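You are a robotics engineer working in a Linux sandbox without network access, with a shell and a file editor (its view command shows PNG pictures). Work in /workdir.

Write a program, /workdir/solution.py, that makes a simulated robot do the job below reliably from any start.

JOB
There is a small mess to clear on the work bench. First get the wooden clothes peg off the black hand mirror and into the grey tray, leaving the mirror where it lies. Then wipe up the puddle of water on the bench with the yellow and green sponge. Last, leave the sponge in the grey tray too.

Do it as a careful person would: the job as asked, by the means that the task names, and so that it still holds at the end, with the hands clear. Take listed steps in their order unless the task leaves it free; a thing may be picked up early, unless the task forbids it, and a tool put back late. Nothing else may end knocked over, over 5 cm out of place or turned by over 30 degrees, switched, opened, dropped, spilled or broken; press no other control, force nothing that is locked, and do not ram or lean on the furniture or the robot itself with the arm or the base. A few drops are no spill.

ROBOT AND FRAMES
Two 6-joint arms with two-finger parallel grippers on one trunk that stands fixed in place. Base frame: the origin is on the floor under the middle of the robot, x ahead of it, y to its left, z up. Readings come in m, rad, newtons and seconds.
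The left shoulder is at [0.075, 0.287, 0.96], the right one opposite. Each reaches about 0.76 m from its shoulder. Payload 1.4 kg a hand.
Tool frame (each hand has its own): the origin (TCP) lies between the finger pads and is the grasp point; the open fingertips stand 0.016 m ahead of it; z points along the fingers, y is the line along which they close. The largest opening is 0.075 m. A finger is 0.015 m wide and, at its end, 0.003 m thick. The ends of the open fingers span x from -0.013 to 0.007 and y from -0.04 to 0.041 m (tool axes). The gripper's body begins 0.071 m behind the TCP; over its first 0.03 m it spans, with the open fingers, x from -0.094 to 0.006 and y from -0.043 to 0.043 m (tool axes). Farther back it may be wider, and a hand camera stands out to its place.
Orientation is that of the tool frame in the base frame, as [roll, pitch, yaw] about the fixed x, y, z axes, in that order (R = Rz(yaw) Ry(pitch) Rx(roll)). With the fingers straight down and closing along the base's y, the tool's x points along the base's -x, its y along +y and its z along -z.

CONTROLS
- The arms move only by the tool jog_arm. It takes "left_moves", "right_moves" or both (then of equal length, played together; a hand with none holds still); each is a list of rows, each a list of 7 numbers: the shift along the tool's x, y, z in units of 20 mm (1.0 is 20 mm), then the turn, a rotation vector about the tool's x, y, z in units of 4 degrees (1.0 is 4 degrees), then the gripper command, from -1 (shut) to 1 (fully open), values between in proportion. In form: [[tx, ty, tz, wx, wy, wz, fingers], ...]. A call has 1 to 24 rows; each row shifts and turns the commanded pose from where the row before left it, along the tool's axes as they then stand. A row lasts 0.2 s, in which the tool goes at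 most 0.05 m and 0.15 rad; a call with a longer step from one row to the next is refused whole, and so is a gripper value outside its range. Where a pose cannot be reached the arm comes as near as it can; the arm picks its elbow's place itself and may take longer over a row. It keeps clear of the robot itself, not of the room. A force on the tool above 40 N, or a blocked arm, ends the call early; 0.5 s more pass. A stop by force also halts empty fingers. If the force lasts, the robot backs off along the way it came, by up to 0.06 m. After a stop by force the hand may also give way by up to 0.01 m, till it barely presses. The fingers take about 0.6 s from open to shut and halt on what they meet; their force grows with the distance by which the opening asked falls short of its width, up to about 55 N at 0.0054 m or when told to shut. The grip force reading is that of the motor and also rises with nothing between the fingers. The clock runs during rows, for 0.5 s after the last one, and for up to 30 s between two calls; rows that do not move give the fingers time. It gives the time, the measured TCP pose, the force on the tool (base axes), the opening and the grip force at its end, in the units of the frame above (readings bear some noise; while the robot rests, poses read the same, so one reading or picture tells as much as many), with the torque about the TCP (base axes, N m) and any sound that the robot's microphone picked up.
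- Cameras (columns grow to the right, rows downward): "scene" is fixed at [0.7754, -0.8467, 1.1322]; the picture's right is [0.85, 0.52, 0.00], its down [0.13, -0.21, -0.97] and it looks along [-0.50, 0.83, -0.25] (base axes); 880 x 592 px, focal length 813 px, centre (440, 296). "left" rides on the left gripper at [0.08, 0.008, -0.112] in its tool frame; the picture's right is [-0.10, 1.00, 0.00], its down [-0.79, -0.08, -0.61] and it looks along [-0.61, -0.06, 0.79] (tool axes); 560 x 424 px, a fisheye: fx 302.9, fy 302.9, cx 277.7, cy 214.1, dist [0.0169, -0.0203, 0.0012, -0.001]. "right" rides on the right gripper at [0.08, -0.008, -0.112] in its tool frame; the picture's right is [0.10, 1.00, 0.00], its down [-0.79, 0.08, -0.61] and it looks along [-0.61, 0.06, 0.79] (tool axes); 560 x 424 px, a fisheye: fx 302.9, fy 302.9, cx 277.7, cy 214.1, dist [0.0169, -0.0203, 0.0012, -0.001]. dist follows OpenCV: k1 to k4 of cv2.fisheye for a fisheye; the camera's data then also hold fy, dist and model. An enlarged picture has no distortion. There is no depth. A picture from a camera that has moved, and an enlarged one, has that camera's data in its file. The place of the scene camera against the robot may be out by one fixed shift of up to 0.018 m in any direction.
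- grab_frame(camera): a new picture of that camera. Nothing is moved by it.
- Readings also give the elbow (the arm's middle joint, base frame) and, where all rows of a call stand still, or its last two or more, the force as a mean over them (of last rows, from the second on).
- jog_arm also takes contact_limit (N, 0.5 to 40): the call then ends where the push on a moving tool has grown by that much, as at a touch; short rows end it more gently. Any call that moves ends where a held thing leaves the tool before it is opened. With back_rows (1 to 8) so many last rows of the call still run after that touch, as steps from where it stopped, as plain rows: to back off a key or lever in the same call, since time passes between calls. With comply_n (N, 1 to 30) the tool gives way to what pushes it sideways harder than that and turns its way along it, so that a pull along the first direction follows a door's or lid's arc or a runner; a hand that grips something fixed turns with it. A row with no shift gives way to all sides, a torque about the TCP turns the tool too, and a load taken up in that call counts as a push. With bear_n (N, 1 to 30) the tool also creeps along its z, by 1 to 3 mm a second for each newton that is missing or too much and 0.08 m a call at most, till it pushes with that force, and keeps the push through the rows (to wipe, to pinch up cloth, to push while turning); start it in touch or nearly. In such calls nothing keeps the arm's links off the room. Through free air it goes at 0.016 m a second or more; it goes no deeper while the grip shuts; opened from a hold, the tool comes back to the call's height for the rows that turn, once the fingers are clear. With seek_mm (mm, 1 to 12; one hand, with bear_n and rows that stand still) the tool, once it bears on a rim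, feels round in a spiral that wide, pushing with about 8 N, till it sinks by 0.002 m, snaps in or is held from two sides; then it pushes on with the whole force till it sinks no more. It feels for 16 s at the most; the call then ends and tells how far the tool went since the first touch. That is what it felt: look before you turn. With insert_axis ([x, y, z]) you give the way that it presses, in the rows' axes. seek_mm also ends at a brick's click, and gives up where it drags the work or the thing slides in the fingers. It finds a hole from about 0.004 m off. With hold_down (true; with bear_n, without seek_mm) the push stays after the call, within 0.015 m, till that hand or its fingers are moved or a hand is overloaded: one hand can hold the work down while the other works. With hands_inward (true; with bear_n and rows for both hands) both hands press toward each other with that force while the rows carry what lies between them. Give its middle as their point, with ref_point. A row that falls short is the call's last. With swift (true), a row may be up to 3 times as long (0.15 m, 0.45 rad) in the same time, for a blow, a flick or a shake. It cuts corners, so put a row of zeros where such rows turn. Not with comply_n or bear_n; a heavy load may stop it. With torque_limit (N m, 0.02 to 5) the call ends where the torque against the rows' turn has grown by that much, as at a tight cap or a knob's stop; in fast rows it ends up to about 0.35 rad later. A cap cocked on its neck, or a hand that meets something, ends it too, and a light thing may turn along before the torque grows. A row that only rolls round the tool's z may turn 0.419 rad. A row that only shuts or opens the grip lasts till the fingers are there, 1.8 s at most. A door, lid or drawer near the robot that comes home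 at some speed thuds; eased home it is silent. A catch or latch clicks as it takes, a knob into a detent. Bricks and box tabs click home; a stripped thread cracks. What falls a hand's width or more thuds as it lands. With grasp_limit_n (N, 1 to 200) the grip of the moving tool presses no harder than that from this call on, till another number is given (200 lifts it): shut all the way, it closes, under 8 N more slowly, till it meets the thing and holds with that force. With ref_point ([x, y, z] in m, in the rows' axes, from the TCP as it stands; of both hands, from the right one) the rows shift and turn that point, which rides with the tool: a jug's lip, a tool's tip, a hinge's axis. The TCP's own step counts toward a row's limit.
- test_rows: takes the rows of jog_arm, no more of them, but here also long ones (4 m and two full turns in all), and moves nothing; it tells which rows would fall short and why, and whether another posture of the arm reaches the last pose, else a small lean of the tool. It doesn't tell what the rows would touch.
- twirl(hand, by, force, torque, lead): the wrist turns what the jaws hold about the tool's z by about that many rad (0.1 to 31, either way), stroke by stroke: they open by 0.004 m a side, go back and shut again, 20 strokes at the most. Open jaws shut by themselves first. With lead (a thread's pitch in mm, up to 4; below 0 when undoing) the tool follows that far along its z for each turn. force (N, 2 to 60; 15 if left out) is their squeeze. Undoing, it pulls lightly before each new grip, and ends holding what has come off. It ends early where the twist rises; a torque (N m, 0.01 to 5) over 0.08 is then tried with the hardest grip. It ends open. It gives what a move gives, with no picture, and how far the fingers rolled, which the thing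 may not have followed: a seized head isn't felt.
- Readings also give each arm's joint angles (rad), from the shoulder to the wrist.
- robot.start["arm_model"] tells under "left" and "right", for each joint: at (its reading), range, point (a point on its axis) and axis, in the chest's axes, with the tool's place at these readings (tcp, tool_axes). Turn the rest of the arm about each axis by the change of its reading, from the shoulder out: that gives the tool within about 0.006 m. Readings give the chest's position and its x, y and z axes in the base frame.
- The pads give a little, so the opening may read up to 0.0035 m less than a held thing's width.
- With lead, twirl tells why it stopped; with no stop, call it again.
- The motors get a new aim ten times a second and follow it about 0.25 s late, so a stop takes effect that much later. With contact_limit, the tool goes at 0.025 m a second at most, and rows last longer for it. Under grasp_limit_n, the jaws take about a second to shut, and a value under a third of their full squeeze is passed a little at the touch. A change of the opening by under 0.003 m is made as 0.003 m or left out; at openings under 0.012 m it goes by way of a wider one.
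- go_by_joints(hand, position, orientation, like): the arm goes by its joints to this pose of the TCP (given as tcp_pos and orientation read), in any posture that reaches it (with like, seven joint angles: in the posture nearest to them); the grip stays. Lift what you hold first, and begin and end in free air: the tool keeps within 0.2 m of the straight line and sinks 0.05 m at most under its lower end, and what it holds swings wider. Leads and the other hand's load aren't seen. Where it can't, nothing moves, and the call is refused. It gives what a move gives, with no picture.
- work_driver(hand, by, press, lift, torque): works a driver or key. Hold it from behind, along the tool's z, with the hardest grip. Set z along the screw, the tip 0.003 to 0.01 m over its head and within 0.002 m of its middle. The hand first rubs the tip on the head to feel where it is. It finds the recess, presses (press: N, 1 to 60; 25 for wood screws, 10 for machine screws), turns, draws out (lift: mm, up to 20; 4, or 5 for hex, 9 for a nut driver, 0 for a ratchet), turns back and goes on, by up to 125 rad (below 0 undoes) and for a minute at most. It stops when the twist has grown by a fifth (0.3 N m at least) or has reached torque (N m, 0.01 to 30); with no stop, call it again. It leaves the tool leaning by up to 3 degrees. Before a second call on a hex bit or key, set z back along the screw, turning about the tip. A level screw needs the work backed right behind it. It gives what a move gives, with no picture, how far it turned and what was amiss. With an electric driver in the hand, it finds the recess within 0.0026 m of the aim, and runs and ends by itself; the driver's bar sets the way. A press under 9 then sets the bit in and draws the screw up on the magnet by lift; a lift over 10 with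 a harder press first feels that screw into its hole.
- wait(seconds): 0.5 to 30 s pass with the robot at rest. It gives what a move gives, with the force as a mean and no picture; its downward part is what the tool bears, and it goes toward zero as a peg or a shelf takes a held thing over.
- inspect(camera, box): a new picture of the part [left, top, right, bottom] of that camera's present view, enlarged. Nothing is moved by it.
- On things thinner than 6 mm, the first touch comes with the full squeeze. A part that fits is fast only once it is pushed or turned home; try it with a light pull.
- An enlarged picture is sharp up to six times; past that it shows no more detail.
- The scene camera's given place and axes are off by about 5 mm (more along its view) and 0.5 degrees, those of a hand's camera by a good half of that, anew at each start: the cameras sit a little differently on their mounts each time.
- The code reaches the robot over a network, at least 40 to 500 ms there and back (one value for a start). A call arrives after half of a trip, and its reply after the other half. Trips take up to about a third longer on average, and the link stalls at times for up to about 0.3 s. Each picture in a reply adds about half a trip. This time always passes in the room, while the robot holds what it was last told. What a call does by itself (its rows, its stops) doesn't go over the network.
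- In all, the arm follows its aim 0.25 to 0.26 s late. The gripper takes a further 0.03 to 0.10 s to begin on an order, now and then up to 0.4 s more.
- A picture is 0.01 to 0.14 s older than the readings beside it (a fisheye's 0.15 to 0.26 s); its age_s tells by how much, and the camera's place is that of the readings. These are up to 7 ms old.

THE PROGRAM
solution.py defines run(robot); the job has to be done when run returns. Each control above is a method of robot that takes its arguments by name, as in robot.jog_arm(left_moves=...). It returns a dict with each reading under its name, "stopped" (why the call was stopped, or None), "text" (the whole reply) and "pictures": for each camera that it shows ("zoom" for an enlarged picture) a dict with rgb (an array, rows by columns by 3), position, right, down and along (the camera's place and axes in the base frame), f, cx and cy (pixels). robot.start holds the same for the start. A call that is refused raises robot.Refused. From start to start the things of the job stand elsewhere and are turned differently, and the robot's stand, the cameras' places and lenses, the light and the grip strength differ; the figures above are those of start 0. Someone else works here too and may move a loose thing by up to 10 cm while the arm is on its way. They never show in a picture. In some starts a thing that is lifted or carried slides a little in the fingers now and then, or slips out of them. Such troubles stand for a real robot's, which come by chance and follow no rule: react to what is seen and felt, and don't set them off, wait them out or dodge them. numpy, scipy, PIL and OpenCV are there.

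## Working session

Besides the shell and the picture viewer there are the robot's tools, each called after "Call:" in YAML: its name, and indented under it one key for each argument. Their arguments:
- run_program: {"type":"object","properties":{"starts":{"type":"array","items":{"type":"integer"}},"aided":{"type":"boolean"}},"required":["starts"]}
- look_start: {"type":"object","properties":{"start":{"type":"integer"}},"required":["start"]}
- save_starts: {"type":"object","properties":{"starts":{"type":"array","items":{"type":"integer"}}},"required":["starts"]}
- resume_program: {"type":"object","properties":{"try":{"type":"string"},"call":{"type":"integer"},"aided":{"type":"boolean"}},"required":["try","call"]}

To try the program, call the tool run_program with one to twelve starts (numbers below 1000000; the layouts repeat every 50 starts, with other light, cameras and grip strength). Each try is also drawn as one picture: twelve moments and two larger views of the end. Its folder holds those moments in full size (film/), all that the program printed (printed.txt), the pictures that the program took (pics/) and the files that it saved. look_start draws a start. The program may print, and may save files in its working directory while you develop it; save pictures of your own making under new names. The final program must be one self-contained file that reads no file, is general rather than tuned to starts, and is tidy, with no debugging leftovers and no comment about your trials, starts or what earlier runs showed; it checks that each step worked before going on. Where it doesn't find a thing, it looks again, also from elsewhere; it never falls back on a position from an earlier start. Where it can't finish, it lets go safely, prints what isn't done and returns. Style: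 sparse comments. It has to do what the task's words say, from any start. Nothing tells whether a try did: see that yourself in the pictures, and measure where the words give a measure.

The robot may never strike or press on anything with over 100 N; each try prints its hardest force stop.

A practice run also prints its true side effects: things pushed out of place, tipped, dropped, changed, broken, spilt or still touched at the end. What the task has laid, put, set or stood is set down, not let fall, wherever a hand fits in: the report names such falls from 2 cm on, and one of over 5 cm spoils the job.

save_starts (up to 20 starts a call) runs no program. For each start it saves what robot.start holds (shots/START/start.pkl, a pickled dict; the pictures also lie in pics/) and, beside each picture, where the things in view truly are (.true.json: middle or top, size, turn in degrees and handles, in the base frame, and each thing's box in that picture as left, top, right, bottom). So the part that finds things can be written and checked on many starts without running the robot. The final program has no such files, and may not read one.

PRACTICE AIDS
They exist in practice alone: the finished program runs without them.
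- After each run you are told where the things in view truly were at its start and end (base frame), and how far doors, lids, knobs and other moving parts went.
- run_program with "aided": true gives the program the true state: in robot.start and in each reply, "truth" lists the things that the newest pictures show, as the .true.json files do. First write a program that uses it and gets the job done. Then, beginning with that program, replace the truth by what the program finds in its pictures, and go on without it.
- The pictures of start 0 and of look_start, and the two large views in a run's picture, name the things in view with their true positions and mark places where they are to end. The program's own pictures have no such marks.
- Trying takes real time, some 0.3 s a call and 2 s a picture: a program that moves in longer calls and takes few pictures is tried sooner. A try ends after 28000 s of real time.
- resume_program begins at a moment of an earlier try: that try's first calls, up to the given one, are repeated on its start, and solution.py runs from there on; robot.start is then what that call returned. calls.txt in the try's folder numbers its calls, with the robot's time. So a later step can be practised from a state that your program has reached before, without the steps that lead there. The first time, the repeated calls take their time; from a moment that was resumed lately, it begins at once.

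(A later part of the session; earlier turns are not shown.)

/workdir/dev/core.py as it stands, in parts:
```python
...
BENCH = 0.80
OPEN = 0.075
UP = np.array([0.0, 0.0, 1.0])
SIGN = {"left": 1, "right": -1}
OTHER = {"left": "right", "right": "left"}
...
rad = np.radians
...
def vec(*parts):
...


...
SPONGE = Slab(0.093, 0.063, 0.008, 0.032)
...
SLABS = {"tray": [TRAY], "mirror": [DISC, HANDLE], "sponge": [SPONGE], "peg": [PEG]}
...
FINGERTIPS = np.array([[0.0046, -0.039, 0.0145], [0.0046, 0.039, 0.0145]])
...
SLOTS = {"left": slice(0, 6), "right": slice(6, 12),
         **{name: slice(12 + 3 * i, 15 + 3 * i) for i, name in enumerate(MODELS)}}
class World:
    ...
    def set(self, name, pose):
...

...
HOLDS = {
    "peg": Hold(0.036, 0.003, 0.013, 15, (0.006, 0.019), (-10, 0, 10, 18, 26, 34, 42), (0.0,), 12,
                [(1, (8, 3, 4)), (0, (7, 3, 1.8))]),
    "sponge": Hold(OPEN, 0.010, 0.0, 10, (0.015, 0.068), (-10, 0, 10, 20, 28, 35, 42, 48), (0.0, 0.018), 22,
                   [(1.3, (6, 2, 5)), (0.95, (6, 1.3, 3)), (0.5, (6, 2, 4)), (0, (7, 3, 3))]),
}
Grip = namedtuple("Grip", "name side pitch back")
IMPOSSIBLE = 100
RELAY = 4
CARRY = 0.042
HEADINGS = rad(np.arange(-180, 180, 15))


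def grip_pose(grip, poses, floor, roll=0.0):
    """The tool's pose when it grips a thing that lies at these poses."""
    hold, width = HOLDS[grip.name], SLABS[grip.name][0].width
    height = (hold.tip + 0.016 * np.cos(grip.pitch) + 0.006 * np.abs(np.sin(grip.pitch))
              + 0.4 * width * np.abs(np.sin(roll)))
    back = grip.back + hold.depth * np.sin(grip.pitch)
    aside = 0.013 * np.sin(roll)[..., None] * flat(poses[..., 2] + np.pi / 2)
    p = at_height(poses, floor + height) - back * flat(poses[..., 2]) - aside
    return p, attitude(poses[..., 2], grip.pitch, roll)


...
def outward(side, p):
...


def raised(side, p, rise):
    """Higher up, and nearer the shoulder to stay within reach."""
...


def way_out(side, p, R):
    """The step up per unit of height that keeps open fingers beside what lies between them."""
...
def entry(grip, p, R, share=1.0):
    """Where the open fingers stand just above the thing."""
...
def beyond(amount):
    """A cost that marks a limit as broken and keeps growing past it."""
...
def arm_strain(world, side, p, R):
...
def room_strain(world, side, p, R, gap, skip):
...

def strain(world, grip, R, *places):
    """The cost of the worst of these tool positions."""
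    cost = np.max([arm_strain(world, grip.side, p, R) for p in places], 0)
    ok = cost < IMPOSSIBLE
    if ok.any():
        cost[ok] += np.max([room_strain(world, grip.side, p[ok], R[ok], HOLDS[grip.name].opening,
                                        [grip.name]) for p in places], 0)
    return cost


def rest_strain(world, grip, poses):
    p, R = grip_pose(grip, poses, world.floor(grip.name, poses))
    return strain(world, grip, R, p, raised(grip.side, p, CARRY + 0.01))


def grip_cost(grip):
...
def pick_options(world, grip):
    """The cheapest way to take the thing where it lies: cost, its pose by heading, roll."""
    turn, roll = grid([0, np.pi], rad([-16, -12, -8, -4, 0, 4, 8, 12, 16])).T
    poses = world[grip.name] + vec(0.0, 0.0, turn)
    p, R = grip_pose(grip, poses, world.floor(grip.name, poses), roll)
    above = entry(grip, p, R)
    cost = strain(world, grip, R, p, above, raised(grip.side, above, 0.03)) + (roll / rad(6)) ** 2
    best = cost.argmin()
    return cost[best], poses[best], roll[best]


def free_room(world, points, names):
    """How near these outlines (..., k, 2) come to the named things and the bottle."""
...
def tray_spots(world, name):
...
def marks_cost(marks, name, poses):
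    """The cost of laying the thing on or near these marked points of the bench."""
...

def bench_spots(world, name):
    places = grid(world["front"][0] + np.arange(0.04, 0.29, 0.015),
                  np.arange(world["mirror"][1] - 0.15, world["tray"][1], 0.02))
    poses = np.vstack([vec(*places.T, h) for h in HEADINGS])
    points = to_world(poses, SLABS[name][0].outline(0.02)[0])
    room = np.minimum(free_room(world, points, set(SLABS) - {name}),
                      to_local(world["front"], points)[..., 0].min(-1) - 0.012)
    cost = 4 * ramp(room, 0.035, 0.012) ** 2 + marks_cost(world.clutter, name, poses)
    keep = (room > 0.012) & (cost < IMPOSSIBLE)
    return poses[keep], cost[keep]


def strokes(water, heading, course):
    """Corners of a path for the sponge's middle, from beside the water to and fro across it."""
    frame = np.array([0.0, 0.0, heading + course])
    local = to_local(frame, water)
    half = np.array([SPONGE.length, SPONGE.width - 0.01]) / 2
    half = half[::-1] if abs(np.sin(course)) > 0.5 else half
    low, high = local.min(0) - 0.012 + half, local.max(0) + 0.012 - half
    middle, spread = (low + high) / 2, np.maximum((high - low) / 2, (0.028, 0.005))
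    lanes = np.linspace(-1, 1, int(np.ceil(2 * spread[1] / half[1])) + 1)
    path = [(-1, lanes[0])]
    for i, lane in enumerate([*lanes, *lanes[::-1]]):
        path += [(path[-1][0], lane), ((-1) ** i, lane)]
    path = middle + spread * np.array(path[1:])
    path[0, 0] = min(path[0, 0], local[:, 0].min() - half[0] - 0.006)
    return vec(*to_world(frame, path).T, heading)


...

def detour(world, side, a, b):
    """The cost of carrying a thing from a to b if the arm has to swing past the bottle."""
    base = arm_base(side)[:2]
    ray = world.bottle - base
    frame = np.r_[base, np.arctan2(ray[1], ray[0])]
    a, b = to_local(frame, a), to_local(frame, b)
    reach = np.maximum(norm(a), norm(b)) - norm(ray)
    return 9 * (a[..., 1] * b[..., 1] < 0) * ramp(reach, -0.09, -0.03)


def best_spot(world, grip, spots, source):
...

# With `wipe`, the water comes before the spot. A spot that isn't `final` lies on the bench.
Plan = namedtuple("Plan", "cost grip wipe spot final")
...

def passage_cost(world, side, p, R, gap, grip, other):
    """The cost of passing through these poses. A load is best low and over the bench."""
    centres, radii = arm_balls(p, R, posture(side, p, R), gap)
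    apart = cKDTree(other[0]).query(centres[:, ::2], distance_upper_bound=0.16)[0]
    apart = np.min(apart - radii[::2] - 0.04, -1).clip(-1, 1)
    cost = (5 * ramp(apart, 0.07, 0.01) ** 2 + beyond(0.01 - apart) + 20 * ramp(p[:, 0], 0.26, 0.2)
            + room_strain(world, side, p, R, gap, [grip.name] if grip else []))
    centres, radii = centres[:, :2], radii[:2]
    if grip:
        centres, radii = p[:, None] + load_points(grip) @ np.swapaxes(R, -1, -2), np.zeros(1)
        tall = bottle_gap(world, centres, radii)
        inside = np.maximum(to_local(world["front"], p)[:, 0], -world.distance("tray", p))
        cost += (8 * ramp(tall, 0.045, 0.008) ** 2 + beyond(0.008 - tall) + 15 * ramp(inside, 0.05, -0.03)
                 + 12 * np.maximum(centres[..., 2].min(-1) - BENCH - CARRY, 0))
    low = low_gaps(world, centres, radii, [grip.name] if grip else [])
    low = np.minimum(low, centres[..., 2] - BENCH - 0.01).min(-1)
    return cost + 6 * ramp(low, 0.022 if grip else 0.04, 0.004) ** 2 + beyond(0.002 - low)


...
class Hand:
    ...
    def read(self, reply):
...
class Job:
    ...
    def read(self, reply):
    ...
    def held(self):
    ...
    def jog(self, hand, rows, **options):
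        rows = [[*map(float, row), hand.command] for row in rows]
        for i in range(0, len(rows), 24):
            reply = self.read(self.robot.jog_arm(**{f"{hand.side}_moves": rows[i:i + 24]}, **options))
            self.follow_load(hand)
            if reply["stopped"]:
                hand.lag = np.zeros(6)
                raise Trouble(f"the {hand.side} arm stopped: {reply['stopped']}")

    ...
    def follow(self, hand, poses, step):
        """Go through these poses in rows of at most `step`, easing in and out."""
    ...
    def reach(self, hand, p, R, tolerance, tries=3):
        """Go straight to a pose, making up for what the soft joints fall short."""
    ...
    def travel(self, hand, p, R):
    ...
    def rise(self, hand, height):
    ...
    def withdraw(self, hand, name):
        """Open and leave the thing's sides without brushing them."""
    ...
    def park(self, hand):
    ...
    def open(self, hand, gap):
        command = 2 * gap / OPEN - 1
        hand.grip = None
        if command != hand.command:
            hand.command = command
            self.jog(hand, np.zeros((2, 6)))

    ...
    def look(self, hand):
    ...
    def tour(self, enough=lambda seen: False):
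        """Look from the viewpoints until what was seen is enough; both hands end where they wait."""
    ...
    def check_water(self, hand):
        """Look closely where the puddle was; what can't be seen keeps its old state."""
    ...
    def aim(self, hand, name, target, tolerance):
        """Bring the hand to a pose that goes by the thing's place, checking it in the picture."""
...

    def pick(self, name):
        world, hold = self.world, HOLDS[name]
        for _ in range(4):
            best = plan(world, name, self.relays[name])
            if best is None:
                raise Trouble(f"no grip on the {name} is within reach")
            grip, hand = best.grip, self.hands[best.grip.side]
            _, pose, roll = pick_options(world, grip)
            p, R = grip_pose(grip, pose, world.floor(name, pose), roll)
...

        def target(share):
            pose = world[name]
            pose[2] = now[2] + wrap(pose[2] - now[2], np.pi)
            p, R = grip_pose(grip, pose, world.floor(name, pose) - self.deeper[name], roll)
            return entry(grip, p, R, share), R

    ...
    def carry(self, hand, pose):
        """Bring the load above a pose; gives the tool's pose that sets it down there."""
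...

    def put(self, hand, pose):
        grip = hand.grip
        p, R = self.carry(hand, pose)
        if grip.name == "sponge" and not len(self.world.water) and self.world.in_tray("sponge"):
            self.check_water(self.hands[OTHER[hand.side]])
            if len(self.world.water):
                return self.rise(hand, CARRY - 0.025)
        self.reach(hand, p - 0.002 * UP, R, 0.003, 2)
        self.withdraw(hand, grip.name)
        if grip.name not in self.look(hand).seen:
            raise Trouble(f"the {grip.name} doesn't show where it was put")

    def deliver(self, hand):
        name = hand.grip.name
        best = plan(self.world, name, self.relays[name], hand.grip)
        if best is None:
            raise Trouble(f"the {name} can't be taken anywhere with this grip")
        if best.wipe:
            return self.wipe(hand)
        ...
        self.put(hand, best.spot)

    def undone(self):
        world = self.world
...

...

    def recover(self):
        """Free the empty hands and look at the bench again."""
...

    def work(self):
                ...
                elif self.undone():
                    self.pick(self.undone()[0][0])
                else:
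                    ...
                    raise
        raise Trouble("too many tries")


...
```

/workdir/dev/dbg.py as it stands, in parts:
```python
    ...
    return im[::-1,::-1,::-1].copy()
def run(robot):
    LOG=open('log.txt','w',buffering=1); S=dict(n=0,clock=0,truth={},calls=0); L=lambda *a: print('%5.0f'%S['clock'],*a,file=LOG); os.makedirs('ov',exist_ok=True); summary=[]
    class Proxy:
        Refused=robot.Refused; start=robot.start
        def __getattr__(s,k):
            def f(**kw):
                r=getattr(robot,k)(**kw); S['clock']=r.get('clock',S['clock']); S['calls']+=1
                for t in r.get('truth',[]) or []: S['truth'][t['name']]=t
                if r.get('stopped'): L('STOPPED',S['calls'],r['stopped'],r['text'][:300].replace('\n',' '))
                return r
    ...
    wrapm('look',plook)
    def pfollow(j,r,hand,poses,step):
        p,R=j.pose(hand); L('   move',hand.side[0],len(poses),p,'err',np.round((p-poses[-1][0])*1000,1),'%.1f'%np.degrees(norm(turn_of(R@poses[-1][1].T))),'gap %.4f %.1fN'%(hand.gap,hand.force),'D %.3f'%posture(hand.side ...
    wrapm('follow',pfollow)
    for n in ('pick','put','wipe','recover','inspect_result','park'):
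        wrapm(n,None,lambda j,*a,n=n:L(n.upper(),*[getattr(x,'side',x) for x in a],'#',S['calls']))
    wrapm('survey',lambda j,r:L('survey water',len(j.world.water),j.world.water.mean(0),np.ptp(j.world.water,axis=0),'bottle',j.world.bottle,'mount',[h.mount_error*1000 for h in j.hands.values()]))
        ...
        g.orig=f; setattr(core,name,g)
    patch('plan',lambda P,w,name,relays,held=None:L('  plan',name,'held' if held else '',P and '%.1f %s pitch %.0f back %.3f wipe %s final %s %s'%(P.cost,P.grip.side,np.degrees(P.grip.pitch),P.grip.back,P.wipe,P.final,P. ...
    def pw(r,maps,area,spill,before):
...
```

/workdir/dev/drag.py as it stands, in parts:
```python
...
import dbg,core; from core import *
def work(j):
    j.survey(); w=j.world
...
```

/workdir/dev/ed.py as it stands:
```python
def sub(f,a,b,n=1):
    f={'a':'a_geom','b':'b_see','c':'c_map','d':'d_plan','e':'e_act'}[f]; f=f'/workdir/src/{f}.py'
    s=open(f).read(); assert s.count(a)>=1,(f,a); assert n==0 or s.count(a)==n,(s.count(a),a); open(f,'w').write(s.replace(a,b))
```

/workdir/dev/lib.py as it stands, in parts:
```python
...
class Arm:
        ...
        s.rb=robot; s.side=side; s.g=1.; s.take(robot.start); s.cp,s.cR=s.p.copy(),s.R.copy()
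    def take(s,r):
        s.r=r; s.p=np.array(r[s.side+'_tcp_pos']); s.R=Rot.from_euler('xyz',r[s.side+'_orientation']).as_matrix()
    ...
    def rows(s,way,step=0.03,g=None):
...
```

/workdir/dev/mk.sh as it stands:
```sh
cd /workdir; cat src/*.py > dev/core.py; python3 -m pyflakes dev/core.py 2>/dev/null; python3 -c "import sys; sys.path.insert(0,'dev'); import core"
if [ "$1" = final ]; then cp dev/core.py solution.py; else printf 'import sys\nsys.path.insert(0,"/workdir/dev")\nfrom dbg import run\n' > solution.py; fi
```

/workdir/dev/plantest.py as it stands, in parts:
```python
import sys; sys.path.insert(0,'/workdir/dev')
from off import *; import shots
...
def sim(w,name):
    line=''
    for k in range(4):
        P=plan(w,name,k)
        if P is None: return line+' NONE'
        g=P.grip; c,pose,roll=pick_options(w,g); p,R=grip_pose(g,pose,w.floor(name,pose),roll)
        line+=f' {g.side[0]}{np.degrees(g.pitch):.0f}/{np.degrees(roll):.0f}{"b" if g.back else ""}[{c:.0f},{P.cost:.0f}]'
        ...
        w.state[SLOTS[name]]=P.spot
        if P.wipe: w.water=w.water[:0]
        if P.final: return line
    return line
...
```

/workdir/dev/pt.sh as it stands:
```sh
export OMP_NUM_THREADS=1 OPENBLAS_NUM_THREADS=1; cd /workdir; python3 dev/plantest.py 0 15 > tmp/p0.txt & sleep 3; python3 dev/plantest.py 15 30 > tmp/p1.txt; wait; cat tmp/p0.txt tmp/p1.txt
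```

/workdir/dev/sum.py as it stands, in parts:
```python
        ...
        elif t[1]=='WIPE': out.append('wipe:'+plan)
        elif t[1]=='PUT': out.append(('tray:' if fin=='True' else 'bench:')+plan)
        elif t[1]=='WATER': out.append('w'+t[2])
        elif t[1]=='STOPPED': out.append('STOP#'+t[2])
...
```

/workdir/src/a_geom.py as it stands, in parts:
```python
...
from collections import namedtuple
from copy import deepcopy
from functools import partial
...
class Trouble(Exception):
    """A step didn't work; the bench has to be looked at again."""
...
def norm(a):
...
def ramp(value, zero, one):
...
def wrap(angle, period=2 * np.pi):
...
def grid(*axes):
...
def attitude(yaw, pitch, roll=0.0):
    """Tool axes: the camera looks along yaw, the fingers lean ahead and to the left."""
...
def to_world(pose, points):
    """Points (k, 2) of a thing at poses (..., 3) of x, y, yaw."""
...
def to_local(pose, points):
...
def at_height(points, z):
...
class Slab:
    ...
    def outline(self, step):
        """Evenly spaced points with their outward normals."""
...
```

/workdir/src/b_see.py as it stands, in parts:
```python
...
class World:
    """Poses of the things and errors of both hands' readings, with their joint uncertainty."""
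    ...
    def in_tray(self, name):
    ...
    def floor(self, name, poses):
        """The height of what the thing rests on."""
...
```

Call:
run_program:
  starts: [6,79]

```text
start 6: the program ran to its end; ended at 87 s after 61 calls; force stops 0; side effects: sponge was laid on the spill, not wiped over it; picture: runs/012_start6/film.png
truly, at the start (base frame, m): clothes peg middle [0.496, -0.1, 0.817], turned -90.0 degrees; tray middle [0.481, 0.351, 0.808], turned -174.0 degrees; sponge middle [0.642, 0.051, 0.816]; hand mirror middle [0.5, -0.1, 0.806], turned -90.0 degrees; labelled spray trigger middle [0.549, 0.3, 0.978], turned to -0.0 degrees (shut 0.0, open 22.0); labelled spray head middle [0.544, 0.319, 0.91], turned 103.0 degrees; labelled spray bottle middle [0.543, 0.325, 0.886], turned 103.0 degrees; beige jaw middle [0.504, -0.096, 0.817], turned to -0.0 degrees (shut 0.0, open 16.0)
truly, at the end (base frame, m): clothes peg middle [0.496, -0.1, 0.817], turned -90.0 degrees; tray middle [0.481, 0.351, 0.808], turned -174.0 degrees; sponge middle [0.558, 0.083, 0.816]; hand mirror middle [0.5, -0.1, 0.806], turned -90.0 degrees; beige jaw middle [0.504, -0.096, 0.817], turned to -0.0 degrees (shut 0.0, open 16.0); labelled spray bottle middle [0.543, 0.325, 0.886], turned 103.0 degrees; top left drawer middle [0.59, 0.235, 0.667], slid to 0.0 (shut 0.0, open 0.4); labelled spray trigger middle [0.549, 0.3, 0.978], turned to -0.0 degrees (shut 0.0, open 22.0); labelled spray head middle [0.544, 0.319, 0.91], turned 103.0 degrees; cleaning cloth middle [0.759, -0.188, 0.809], its own corners [[0.7, -0.09, 0.802], [0.699, -0.105, 0.807], [0.684, -0.104, 0.81], [0.709, -0.093, 0.816]], 29% lying open; squeegee middle [0.79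, 0.34, 0.812], turned -2.0 degrees; middle left drawer middle [0.588, 0.235, 0.468], slid to 0.0 (shut 0.0, open 0.4)
truly, parts that move: labelled spray trigger turns from 0 (shut) to 22 (open) degrees: -0 at the start, -0 to -0 on the way, -0 at the end; beige jaw turns from 0 (shut) to 16 (open) degrees: -0 at the start, -0 to -0 on the way, -0 at the end; top left drawer slides from 0 (shut) to 400 (open) mm: 0 at the start, 0 to 0 on the way, 0 at the end; middle left drawer slides from 0 (shut) to 400 (open) mm: 0 at the start, 0 to 0 on the way, 0 at the end
drag 0.01 [0.659 0.065 1.638] [-0.049  0.016  0.444]
drag 0.016 [0.614 0.071 2.091] [-0.046  0.018 -0.003]
Done: peg and sponge are in the tray, and the bench is dry.

start 79: the program ran to its end; ended at 87 s after 54 calls; force stops 0; side effects: sponge was laid on the spill, not wiped over it; picture: runs/012_start79/film.png
truly, at the start (base frame, m): clothes peg middle [0.496, -0.15, 0.817], turned -90.0 degrees; tray middle [0.528, 0.253, 0.808], turned 81.0 degrees; sponge middle [0.645, -0.013, 0.816]; hand mirror middle [0.5, -0.15, 0.806], turned -90.0 degrees; labelled spray trigger middle [0.461, 0.201, 0.978], turned to -0.0 degrees (shut 0.0, open 22.0); labelled spray head middle [0.48, 0.201, 0.91], turned -2.0 degrees; labelled spray bottle middle [0.486, 0.201, 0.886], turned -2.0 degrees; beige jaw middle [0.504, -0.146, 0.817], turned to -0.0 degrees (shut 0.0, open 16.0)
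truly, at the end (base frame, m): clothes peg middle [0.496, -0.15, 0.817], turned -90.0 degrees; tray middle [0.528, 0.253, 0.808], turned 81.0 degrees; sponge middle [0.562, 0.031, 0.816]; hand mirror middle [0.5, -0.15, 0.806], turned -90.0 degrees; labelled spray bottle middle [0.486, 0.201, 0.886], turned -2.0 degrees; beige jaw middle [0.504, -0.146, 0.817], turned to -0.0 degrees (shut 0.0, open 16.0); labelled spray head middle [0.48, 0.201, 0.91], turned -2.0 degrees; labelled spray trigger middle [0.461, 0.201, 0.978], turned to -0.0 degrees (shut 0.0, open 22.0); top left drawer middle [0.59, 0.185, 0.667], slid to 0.0 (shut 0.0, open 0.4); cleaning cloth middle [0.759, -0.238, 0.809], its own corners [[0.7, -0.139, 0.802], [0.699, -0.155, 0.807], [0.684, -0.154, 0.81], [0.709, -0.143, 0.816]], 29% lying open; squeegee middle [0.79, 0.29, 0.812], turned -2.0 degrees; middle left drawer middle [0.588, 0.185, 0.468], slid to 0.0 (shut 0.0, open 0.4)
truly, parts that move: labelled spray trigger turns from 0 (shut) to 22 (open) degrees: -0 at the start, -0 to -0 on the way, -0 at the end; beige jaw turns from 0 (shut) to 16 (open) degrees: -0 at the start, -0 to -0 on the way, -0 at the end; top left drawer slides from 0 (shut) to 400 (open) mm: 0 at the start, 0 to 0 on the way, 0 at the end; middle left drawer slides from 0 (shut) to 400 (open) mm: 0 at the start, 0 to 0 on the way, 0 at the end
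drag 0.01 [ 0.65  -0.017  2.182] [-0.045  0.028  0.452]
drag 0.016 [0.605 0.005 2.636] [-0.037  0.019  0.006]
Done: peg and sponge are in the tray, and the bench is dry.
```

```bash
cd /workdir && cat > /tmp/e.py <<'EOF'
import sys; sys.path.insert(0,'/workdir/dev')
from ed import sub
def cut(f,a,b,new):
    f='/workdir/src/'+{'d':'d_plan','e':'e_act'}[f]+'.py'; s=open(f).read(); i=s.index(a); j=s.index(b,i) if b else len(s); open(f,'w').write(s[:i]+new+s[j:])
sub('d','(-10, 0, 10, 20, 28, 35, 42, 48), (0.0, 0.018), 22','(-10, 0, 10, 20, 28, 35, 42), (0.0, 0.014), 22')
sub('d','+ 0.4 * width * np.abs(np.sin(roll)))','+ 0.2 * width * np.abs(np.sin(roll)))')
sub('d','''def strain(world, grip, R, *places):
    """The cost of the worst of these tool positions."""
    cost = np.max([arm_strain(world, grip.side, p, R) for p in places], 0)
    ok = cost < IMPOSSIBLE
    if ok.any():
        cost[ok] += np.max([room_strain(world, grip.side, p[ok], R[ok], HOLDS[grip.name].opening,
                                        [grip.name]) for p in places], 0)
    return cost


def rest_strain(world, grip, poses):
    p, R = grip_pose(grip, poses, world.floor(grip.name, poses))
    return strain(world, grip, R, p, raised(grip.side, p, CARRY + 0.01))
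''','''def strain(world, grip, R, places, gap=None):
    """The cost of the worst of these tool positions."""
    cost = np.max([arm_strain(world, grip.side, p, R) for p in places], 0)
    ok, gap = cost < IMPOSSIBLE, gap or HOLDS[grip.name].opening
    if ok.any():
        cost[ok] += np.max([room_strain(world, grip.side, p[ok], R[ok], gap, [grip.name]) for p in places], 0)
    return cost


def rest_strain(world, grip, poses, gap=None):
    p, R = grip_pose(grip, poses, world.floor(grip.name, poses))
    return strain(world, grip, R, [p, raised(grip.side, p, CARRY + 0.01)], gap)
''')
sub('d','rad([-16, -12, -8, -4, 0, 4, 8, 12, 16])','rad([-12, -8, -4, 0, 4, 8, 12])')
sub('d','''    cost = strain(world, grip, R, p, above, raised(grip.side, above, 0.03)) + (roll / rad(6)) ** 2
''','''    cost = strain(world, grip, R, [p, above, raised(grip.side, above, 0.03)])
    cost += (roll * SLABS[grip.name][0].height / 0.0017) ** 2
''')
cut('d','def strokes(','def detour(','''def strokes(water, heading, course, bias):
    """A path for the sponge's middle, from beside the water to and fro across it, and its outermost poses."""
    frame = np.array([0.0, 0.0, heading + course])
    local = to_local(frame, water)
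    half = np.roll([SPONGE.length, SPONGE.width], int(abs(np.sin(course)) > 0.5)) / 2
    extent = np.ptp(local, axis=0) / 2
    spread = np.maximum(extent + 0.015 - half, (0.028, 0.005))
    middle = local.min(0) + extent + bias * (spread + half - extent - (0.015, 0.006))
    lanes = np.linspace(-1, 1, int(np.ceil(2 * spread[1] / half[1])) + 1)
    turns = [(end * (-1) ** i, lane) for i, lane in enumerate([*lanes, *lanes[::-1]]) for end in (-1, 1)]
    path = middle + spread * np.array(turns)
    path[0, 0] = min(path[0, 0], local[:, 0].min() - half[0] - 0.003)
    keys = np.vstack([path[0], middle + spread * grid((-1, 1), (-1, 1))])
    return [vec(*to_world(frame, points).T, heading) for points in (path, keys)]


def wipe_options(world):
    """Paths that cover the water, their costs, and their outermost poses."""
    kinds = grid(HEADINGS, rad([0, 90, 180, 270]), (-1, 0, 1), (-1, 0, 1))
    paths, keys = zip(*(strokes(world.water, heading, course, np.array(bias)) for heading, course, *bias in kinds))
    keys = np.array(keys)
    points = to_world(keys, SPONGE.outline(0.012)[0])
    room = free_room(world, points, ("tray", "mirror", "peg")).min(-1)
    front = to_local(world["front"], points)[..., 0].min((1, 2))
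    cost = (4 * ramp(room, 0.025, 0.003) ** 2 + 20 * ramp(room, 0.003, -0.012) + beyond(-0.012 - room)
            + 2 * ramp(front, 0.01, -0.03) + 2 * np.abs(kinds[:, 2:]).sum(1))
    keep = np.flatnonzero(cost < min(cost.min() + 15, IMPOSSIBLE))
    return [paths[i] for i in keep], cost[keep], keys[keep]


def best_wipe(world, grip, options):
    paths, cost, keys = options
    if not paths:
        return IMPOSSIBLE, None
    cost = cost + rest_strain(world, grip, keys, SQUEEZED).max(1)
    return cost.min(), paths[cost.argmin()]


''')
sub('d','CARRY = 0.042\n','CARRY = 0.042\nSQUEEZED = 0.045\n')
cut('d','# With `wipe`','def passage_cost','''def drag_poses(grip, pose, spots):
    """Tool poses with both fingertips on the sponge's top, before and after it slides to the spots."""
    pull = at_height(spots - pose, 0.0)
    touch = at_height(pose, BENCH + SPONGE.height) - 0.01 * pull / norm(pull)[..., None]
    ahead, turn = outward(grip.side, touch), spots[..., 2] - pose[2]
    heading = np.arctan2(ahead[..., 1], ahead[..., 0])
    attitudes = [attitude(heading + share * turn, grip.pitch) for share in (-0.4, 0.6)]
    return [(point - R @ FINGERTIPS.mean(0), R) for point, R in zip((touch, touch + pull), attitudes)]


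def drag_plans(world, onward):
    """Ways to slide the sponge to where it is easier to grip; `onward` gives the cost from there."""
    pose, shifts = world["sponge"], np.arange(-0.075, 0.08, 0.015)
    moves = grid(shifts, shifts, rad(np.arange(-45, 46, 15)))
    moves = moves[np.abs(norm(moves[:, :2]) - 0.048) < 0.035]
    passed = to_world(pose + np.multiply.outer((0, 0.33, 0.67), moves), SPONGE.outline(0.02)[0])
    room = free_room(world, passed, ("tray", "mirror", "peg"))
    spots = pose + moves
    cost = (bench_cost(world, "sponge", spots) + marks_cost(world.water, "sponge", spots)
            + beyond(np.minimum(room[0], 0.006) - room.min(0)) + 8 * norm(moves * (1, 1, 0.06)))
    spots, cost = spots[cost < IMPOSSIBLE], cost[cost < IMPOSSIBLE]
    if not len(spots):
        return
    cost += onward(spots)
    for side, pitch in product(SIGN, rad([20, 33, 45])):
        grip = Grip("sponge", side, pitch, 0.0)
        total = cost + np.max([strain(world, grip, R, [p, raised(side, p, 0.035)], DRAG_GAP)
                               for p, R in drag_poses(grip, pose, spots)], 0)
        yield Plan(total.min(), "drag", grip, False, spots[total.argmin()])


# The kinds are "tray", "bench" and "drag". With `wipe`, the water comes before the spot.
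Plan = namedtuple("Plan", "cost kind grip wipe spot")


def plan(world, name, relays, held=None):
    """The best grip and what to do with it, looking ahead to one change of grip."""
    hold, relay = HOLDS[name], RELAY * (1 + relays)
    grips = [Grip(name, side, rad(pitch), back) for side, pitch, back in product(SIGN, hold.pitches, hold.backs)]
    first = {held: 0} if held else {g: pick_options(world, g)[0] + grip_cost(g) for g in grips}
    first = {g: cost for g, cost in first.items() if cost < IMPOSSIBLE}
    wet = name == "sponge" and len(world.water) > 0
    source = world.water.mean(0) if wet else world[name]
    spots, wipes = tray_spots(world, name), wet and wipe_options(world)
    stow = {g: best_spot(world, g, spots, source) for g in grips}
    wipe = {g: best_wipe(world, g, wipes)[0] + grip_cost(g) / 2 if wet else 0 for g in grips}
    least = min(stow[g][0] + grip_cost(g) for g in grips)
    finish = {g: wipe[g] + min(stow[g][0], least + relay + 4) for g in grips}

    def onward(poses, rest):
        either = np.stack([poses, poses + (0, 0, np.pi)])
        costs = [rest_strain(world, g, either).min(0) + grip_cost(g) + rest[g]
                 for g in grips if rest[g] < IMPOSSIBLE]
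        return np.min(costs + [np.full(len(poses), IMPOSSIBLE)], 0)

    plans = [Plan(IMPOSSIBLE, *[None] * 4)]
    plans += [Plan(cost + wipe[g] + stow[g][0], "tray", g, wet, stow[g][1]) for g, cost in first.items()]
    if name == "sponge" and not held:
        plans += [p._replace(cost=p.cost + relay / 2) for p in drag_plans(world, partial(onward, rest=finish))]
    poses, room = bench_spots(world, name)
    if first and len(poses) and min(p.cost for p in plans) > min(first.values()) + least + relay:
        ways = [(False, marks_cost(world.water, name, poses) + onward(poses, finish))]
        if wet:
            ways.append((True, 2 + onward(poses, {g: stow[g][0] for g in grips})))
        for g, cost in first.items():
            cost = cost + relay + room + rest_strain(world, g, poses) + detour(world, g.side, world[name], poses)
            plans += [Plan((cost + rest).min() + wiped * wipe[g], "bench", g, wiped, poses[(cost + rest).argmin()])
                      for wiped, rest in ways]
    best = min(plans, key=lambda p: p.cost)
    return best if best.kind else None


def sponge_spot(world):
    """Where the sponge will go in the tray, so that the peg can leave it room."""
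    world = deepcopy(world)
    for relays in range(4):
        best = plan(world, "sponge", relays)
        if best is None or best.kind == "tray":
            return best and best.spot
        world.set("sponge", best.spot)
        if best.wipe:
            world.water = world.water[:0]


''')
sub('d','SQUEEZED = 0.045\n','SQUEEZED = 0.045\nDRAG_GAP = 0.036\n')
cut('d','def bench_spots(','def strokes(','''def bench_cost(world, name, poses):
    points = to_world(poses, SLABS[name][0].outline(0.02)[0])
    room = np.minimum(free_room(world, points, set(SLABS) - {name}),
                      to_local(world["front"], points)[..., 0].min(-1) - 0.012)
    return 4 * ramp(room, 0.035, 0.012) ** 2 + beyond(0.012 - room) + marks_cost(world.clutter, name, poses)


def bench_spots(world, name):
    places = grid(world["front"][0] + np.arange(0.04, 0.29, 0.015),
                  np.arange(world["mirror"][1] - 0.15, world["tray"][1], 0.02))
    poses = np.vstack([vec(*places.T, h) for h in HEADINGS])
    cost = bench_cost(world, name, poses)
    return poses[cost < IMPOSSIBLE], cost[cost < IMPOSSIBLE]


''')
cut('e','    def pick(self','        def target(share)','''    def come_to(self, hand, name, p, R):
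        """Travel to a pose above the thing and look; tells whether it still lies as it did."""
        before = self.world[name]
        self.park(self.hands[OTHER[hand.side]])
        self.travel(hand, p, R)
        if name not in self.look(hand).seen:
            raise Trouble(f"the {name} isn't where it was")
        change = self.world[name] - before
        return norm(change[:2]) < 0.025 and abs(change[2]) < 0.25

    def drag(self, hand, step):
        """Slide the sponge along the bench with both fingertips on its top."""
        def target(height, index=0):
            p, R = drag_poses(step.grip, self.world["sponge"], step.spot)[index]
            return raised(hand.side, p, height - 0.01) + 0.01 * UP if height > 0.01 else p + height * UP, R

        if self.come_to(hand, "sponge", *target(0.035)):
            self.open(hand, DRAG_GAP)
            self.aim(hand, "sponge", partial(target, 0.01), 0.004)
            self.follow(hand, [target(-0.012), target(-0.012, 1), target(0.008, 1), target(0.035, 1)], 0.006)
            self.world.set("sponge", step.spot)
            self.relays["sponge"] += 0.5
            if "sponge" not in self.look(hand).seen:
                raise Trouble("the sponge doesn't show where it was slid to")

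    def pick(self, hand, grip):
        world, name, hold = self.world, grip.name, HOLDS[grip.name]
        _, pose, roll = pick_options(world, grip)
        p, R = grip_pose(grip, pose, world.floor(name, pose), roll)
        if not self.come_to(hand, name, raised(hand.side, entry(grip, p, R), 0.03), R):
            return
        cost, now, roll = pick_options(world, grip)
        if cost >= IMPOSSIBLE or abs(wrap(now[2] - pose[2])) > 0.5:
            return

''')
cut('e','    def deliver(self','    def undone(','''    def take(self, name):
        step = plan(self.world, name, self.relays[name])
        if step is None:
            raise Trouble(f"no grip on the {name} is within reach")
        if step.kind == "drag":
            self.drag(self.hands[step.grip.side], step)
        else:
            self.pick(self.hands[step.grip.side], step.grip)

    def deliver(self, hand):
        name = hand.grip.name
        step = plan(self.world, name, self.relays[name], hand.grip)
        if step is None:
            self.set_aside(hand)
            raise Trouble(f"the {name} couldn't be used with that grip")
        if step.wipe:
            self.wipe(hand)
        else:
            self.relays[name] += step.kind == "bench"
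            self.put(hand, step.spot)

    def set_aside(self, hand):
        """Put the load on the nearest free spot of the bench."""
        world, name = self.world, hand.grip.name
        poses, cost = bench_spots(world, name)
        cost = cost + marks_cost(world.water, name, poses) + 20 * norm(poses[:, :2] - world[name][:2])
        cost, spot = best_spot(world, hand.grip, (poses, cost), world[name])
        if cost >= IMPOSSIBLE:
            raise Trouble(f"there is no spot for the {name}")
        self.put(hand, spot)

''')
sub('e','self.pick(self.undone()[0][0])','self.take(self.undone()[0][0])')
cut('e','def run(robot)',None,'''def run(robot):
    job = Job(robot)
    try:
        job.work()
        print("Done: peg and sponge are in the tray, and the bench is dry.")
    except Trouble as trouble:
        print(f"Not finished, as {trouble}: " + ", ".join(text for _, text in job.undone()))
        job.give_up()
''')
sub('e','''        raise Trouble("too many tries")
''','''        raise Trouble("it took too many tries")

    def give_up(self):
        """Set down what is held and take the hands away."""
        for hand in self.hands.values():
            with suppress(Trouble):
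                if hand.grip:
                    self.set_aside(hand)
            with suppress(Trouble):
                if hand.grip:
                    self.lower(hand, self.world[hand.grip.name])
            with suppress(Trouble):
                self.free(hand)
                self.park(hand)
''')
cut('e','    def put(self','    def take(','''    def lower(self, hand, pose):
        """Set the load down from just above a pose, and let go."""
        name = hand.grip.name
        p, R = grip_pose(hand.grip, pose, self.world.floor(name, pose))
        self.reach(hand, p - 0.002 * UP, R, 0.003, 2)
        self.withdraw(hand, name)

    def put(self, hand, pose):
        name = hand.grip.name
        self.carry(hand, pose)
        if name == "sponge" and not len(self.world.water) and self.world.in_tray("sponge"):
            self.check_water(self.hands[OTHER[hand.side]])
            if len(self.world.water):
                return self.rise(hand, CARRY - 0.025)
        self.lower(hand, pose)
        if name not in self.look(hand).seen:
            raise Trouble(f"the {name} doesn't show where it was put")

''')
cut('e','    def recover(self','    def work(','''    def free(self, hand):
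        """Take an empty hand up and away from whatever is near its fingers."""
        p, R = self.pose(hand)
        if hand.grip is None and p[2] < BENCH + 0.08:
            self.open(hand, OPEN if hand.gap > 0.04 or hand.command < -0.5 else hand.gap)
            self.reach(hand, p + (BENCH + 0.06 - p[2]).clip(0) * way_out(hand.side, p, R), R, 0.006, 2)
            self.rise(hand, 0.03)

    def recover(self):
        """Free the empty hands and look at the bench again."""
        for hand in self.hands.values():
            self.free(hand)
        if not self.held():
            for hand in self.hands.values():
                self.park(hand)
            self.tour(lambda seen: seen >= set(SLABS))

''')
sub('e','''            reply = self.read(self.robot.jog_arm(**{f"{hand.side}_moves": rows[i:i + 24]}, **options))
''','''            try:
                reply = self.read(self.robot.jog_arm(**{f"{hand.side}_moves": rows[i:i + 24]}, **options))
            except self.robot.Refused as refusal:
                raise Trouble(f"a move was refused: {refusal}") from refusal
''')
sub('e','if command != hand.command:','if abs(command - hand.command) > 0.05:')
sub('a','from copy import deepcopy','from contextlib import suppress\nfrom copy import deepcopy')
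s=open('/workdir/dev/dbg.py').read()
s=s.replace("for n in ('pick','put',","for n in ('take','drag','put',").replace("*[getattr(x,'side',x) for x in a]","*[getattr(x,'side',x) for x in a[:2] if not isinstance(x,Plan)]")
s=s.replace("final %s %s'%(P.cost,P.grip.side,np.degrees(P.grip.pitch),P.grip.back,P.wipe,P.final,P.spot)","kind %s %s'%(P.cost,P.grip.side,np.degrees(P.grip.pitch),P.grip.back,P.wipe,P.kind,P.spot)")
s=s.replace("    def pfollow(","""    fo=getattr(World.observe,'orig',World.observe)
    def obs(w,view,held):
        old={n:w[n] for n in w.known}; r=fo(w,view,held)
        for n in r:
            if n in old and n!='front' and (norm((w[n]-old[n])[:2])>.022 or abs(w[n][2]-old[n][2])>.25) and S['n']>3: L('MOVED',n,np.round((w[n]-old[n])*(1000,1000,57.3)))
        return r
    obs.orig=fo; World.observe=obs
    def pfollow(""")
open('/workdir/dev/dbg.py','w').write(s)
s=open('/workdir/dev/sum.py').read()
s=s.replace("final (\\w+)","kind (\\w+)").replace("'PICK'","'TAKE'").replace("('tray:' if fin=='True' else 'bench:')","fin+':'").replace("        elif t[1]=='WATER'","        elif t[1]=='DRAG': out.append('drag:'+plan)\n        elif t[1]=='MOVED': out.append(f'[{t[0]}s moved '+' '.join(t[2:]).replace('.','')+']')\n        elif t[1]=='WATER'")
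open('/workdir/dev/sum.py','w').write(s)
s=open('/workdir/dev/plantest.py').read()
s=s.replace("        g=P.grip; c,pose","        if P.kind=='drag':\n            line+=f' drag:{P.grip.side[0]}{norm((P.spot-w[name])[:2])*100:.0f}/{np.degrees(P.spot[2]-w[name][2]):.0f}[{P.cost:.0f}]'; w.state[SLOTS[name]]=P.spot; rel+=.5; continue\n        g=P.grip; c,pose").replace("P.final","P.kind=='tray'").replace("    for k in range(4):\n        P=plan(w,name,k)","    rel=0\n    for k in range(5):\n        P=plan(w,name,rel)").replace("        if P.wipe: w.water=w.water[:0]","        rel+=1\n        if P.wipe: w.water=w.water[:0]")
open('/workdir/dev/plantest.py','w').write(s)
EOF
python3 /tmp/e.py && bash dev/mk.sh && bash dev/pt.sh | sed -E 's/ +/ /g' | cut -c1-140
```

```text
0 peg r10/0[1,20] l26/0[0,15] h26f2 sponge l35/0b[2,16] w1 h26f5 5s
1 peg r10/0[1,16] l26/0[0,11] sponge l35/0b[0,4] w0 6s
2 peg l42/4[1,13] h5f3 sponge drag:r8/-15[13] l28/0[2,10] w0 5s
3 peg r10/0[1,10] l10/0[0,5] sponge drag:l5/-15[10] l28/0[0,8] w0 6s
4 peg l34/4[1,7] sponge r42/0[0,7] w2 2s
5 peg r10/0[1,11] l10/0[0,6] sponge drag:r8/0[15] drag:l8/15[12] l28/0[0,8] w0 7s
6 peg l34/8[2,15] sponge drag:l5/30[8] l35/0b[0,6] w0 h5f2 6s
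7 peg l34/4[1,14] sponge drag:r7/15[13] l35/0b[1,11] w6 h4f-1 h5f3 5s
8 peg r10/0[1,17] l10/0[0,12] h24f5 sponge l28/0[2,17] w3 h24f5 5s
9 peg l34/0[0,6] sponge l35/0b[0,6] w2 2s
10 peg l34/4[1,15] sponge l35/0b[0,4] w0 3s
11 peg l34/4[1,16] sponge drag:r5/-45[19] l35/0b[0,17] w4 h16f-1 5s
12 peg l42/8[2,9] sponge l35/0b[0,6] w2 2s
13 peg r10/0[1,20] l-10/0[1,15] h24f5 sponge drag:r6/0[19] l35/0b[0,16] w4 h13f2 5s
14 peg r10/0[1,20] l10/0[0,14] h24f1 sponge drag:r6/45[18] l35/0[0,16] w4 h26f6 5s
15 peg r34/0[0,8] h5f2 sponge l35/0b[1,5] w0 3s
16 peg l34/4[1,16] sponge r42/0[0,23] w0 l35/0b[0,12] 6s
17 peg r10/0[1,21] l18/0[0,16] sponge drag:r5/-15[23] l35/0b[0,20] w8 h13f1 8s
18 peg r10/0[1,11] l18/0[0,7] sponge drag:r2/15[15] r42/0b[0,13] w0 7s
19 peg l42/8[2,10] sponge drag:l5/30[7] l35/0[0,4] w1 4s
20 peg l42/8[2,15] sponge drag:r8/45[18] drag:l8/30[11] l20/0[0,8] w0 6s
21 peg r10/0[1,15] l18/0[0,11] sponge drag:r7/45[12] l42/0[0,10] w1 7s
22 peg r42/0[0,12] sponge drag:l2/-15[13] l28/0[0,10] w2 3s
23 peg r10/0[1,17] l26/0[0,12] sponge drag:r8/-45[8] l42/0[0,5] w0 6s
24 peg l34/8[2,14] h5f3 sponge drag:l4/-30[15] l35/0b[0,12] w4 h4f1 h5f2 4s
25 peg r42/0[0,13] sponge drag:r5/-45[19] r28/0[0,17] w0 l20/0[0,8] 5s
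26 peg r10/0[1,17] l10/0[0,12] h24f5 sponge r28/0[0,18] w0 l28/0b[0,12] 6s
27 peg r42/0[0,13] h5f3 sponge drag:l3/0[11] l28/0[1,8] w0 3s
28 peg r42/0[0,12] sponge drag:l8/30[10] l0/0[0,7] w0 4s
29 peg r10/0[1,17] l-10/0[1,11] h24f5 sponge drag:r5/30[23] l35/0b[0,19] w5 h13f2 5s
```

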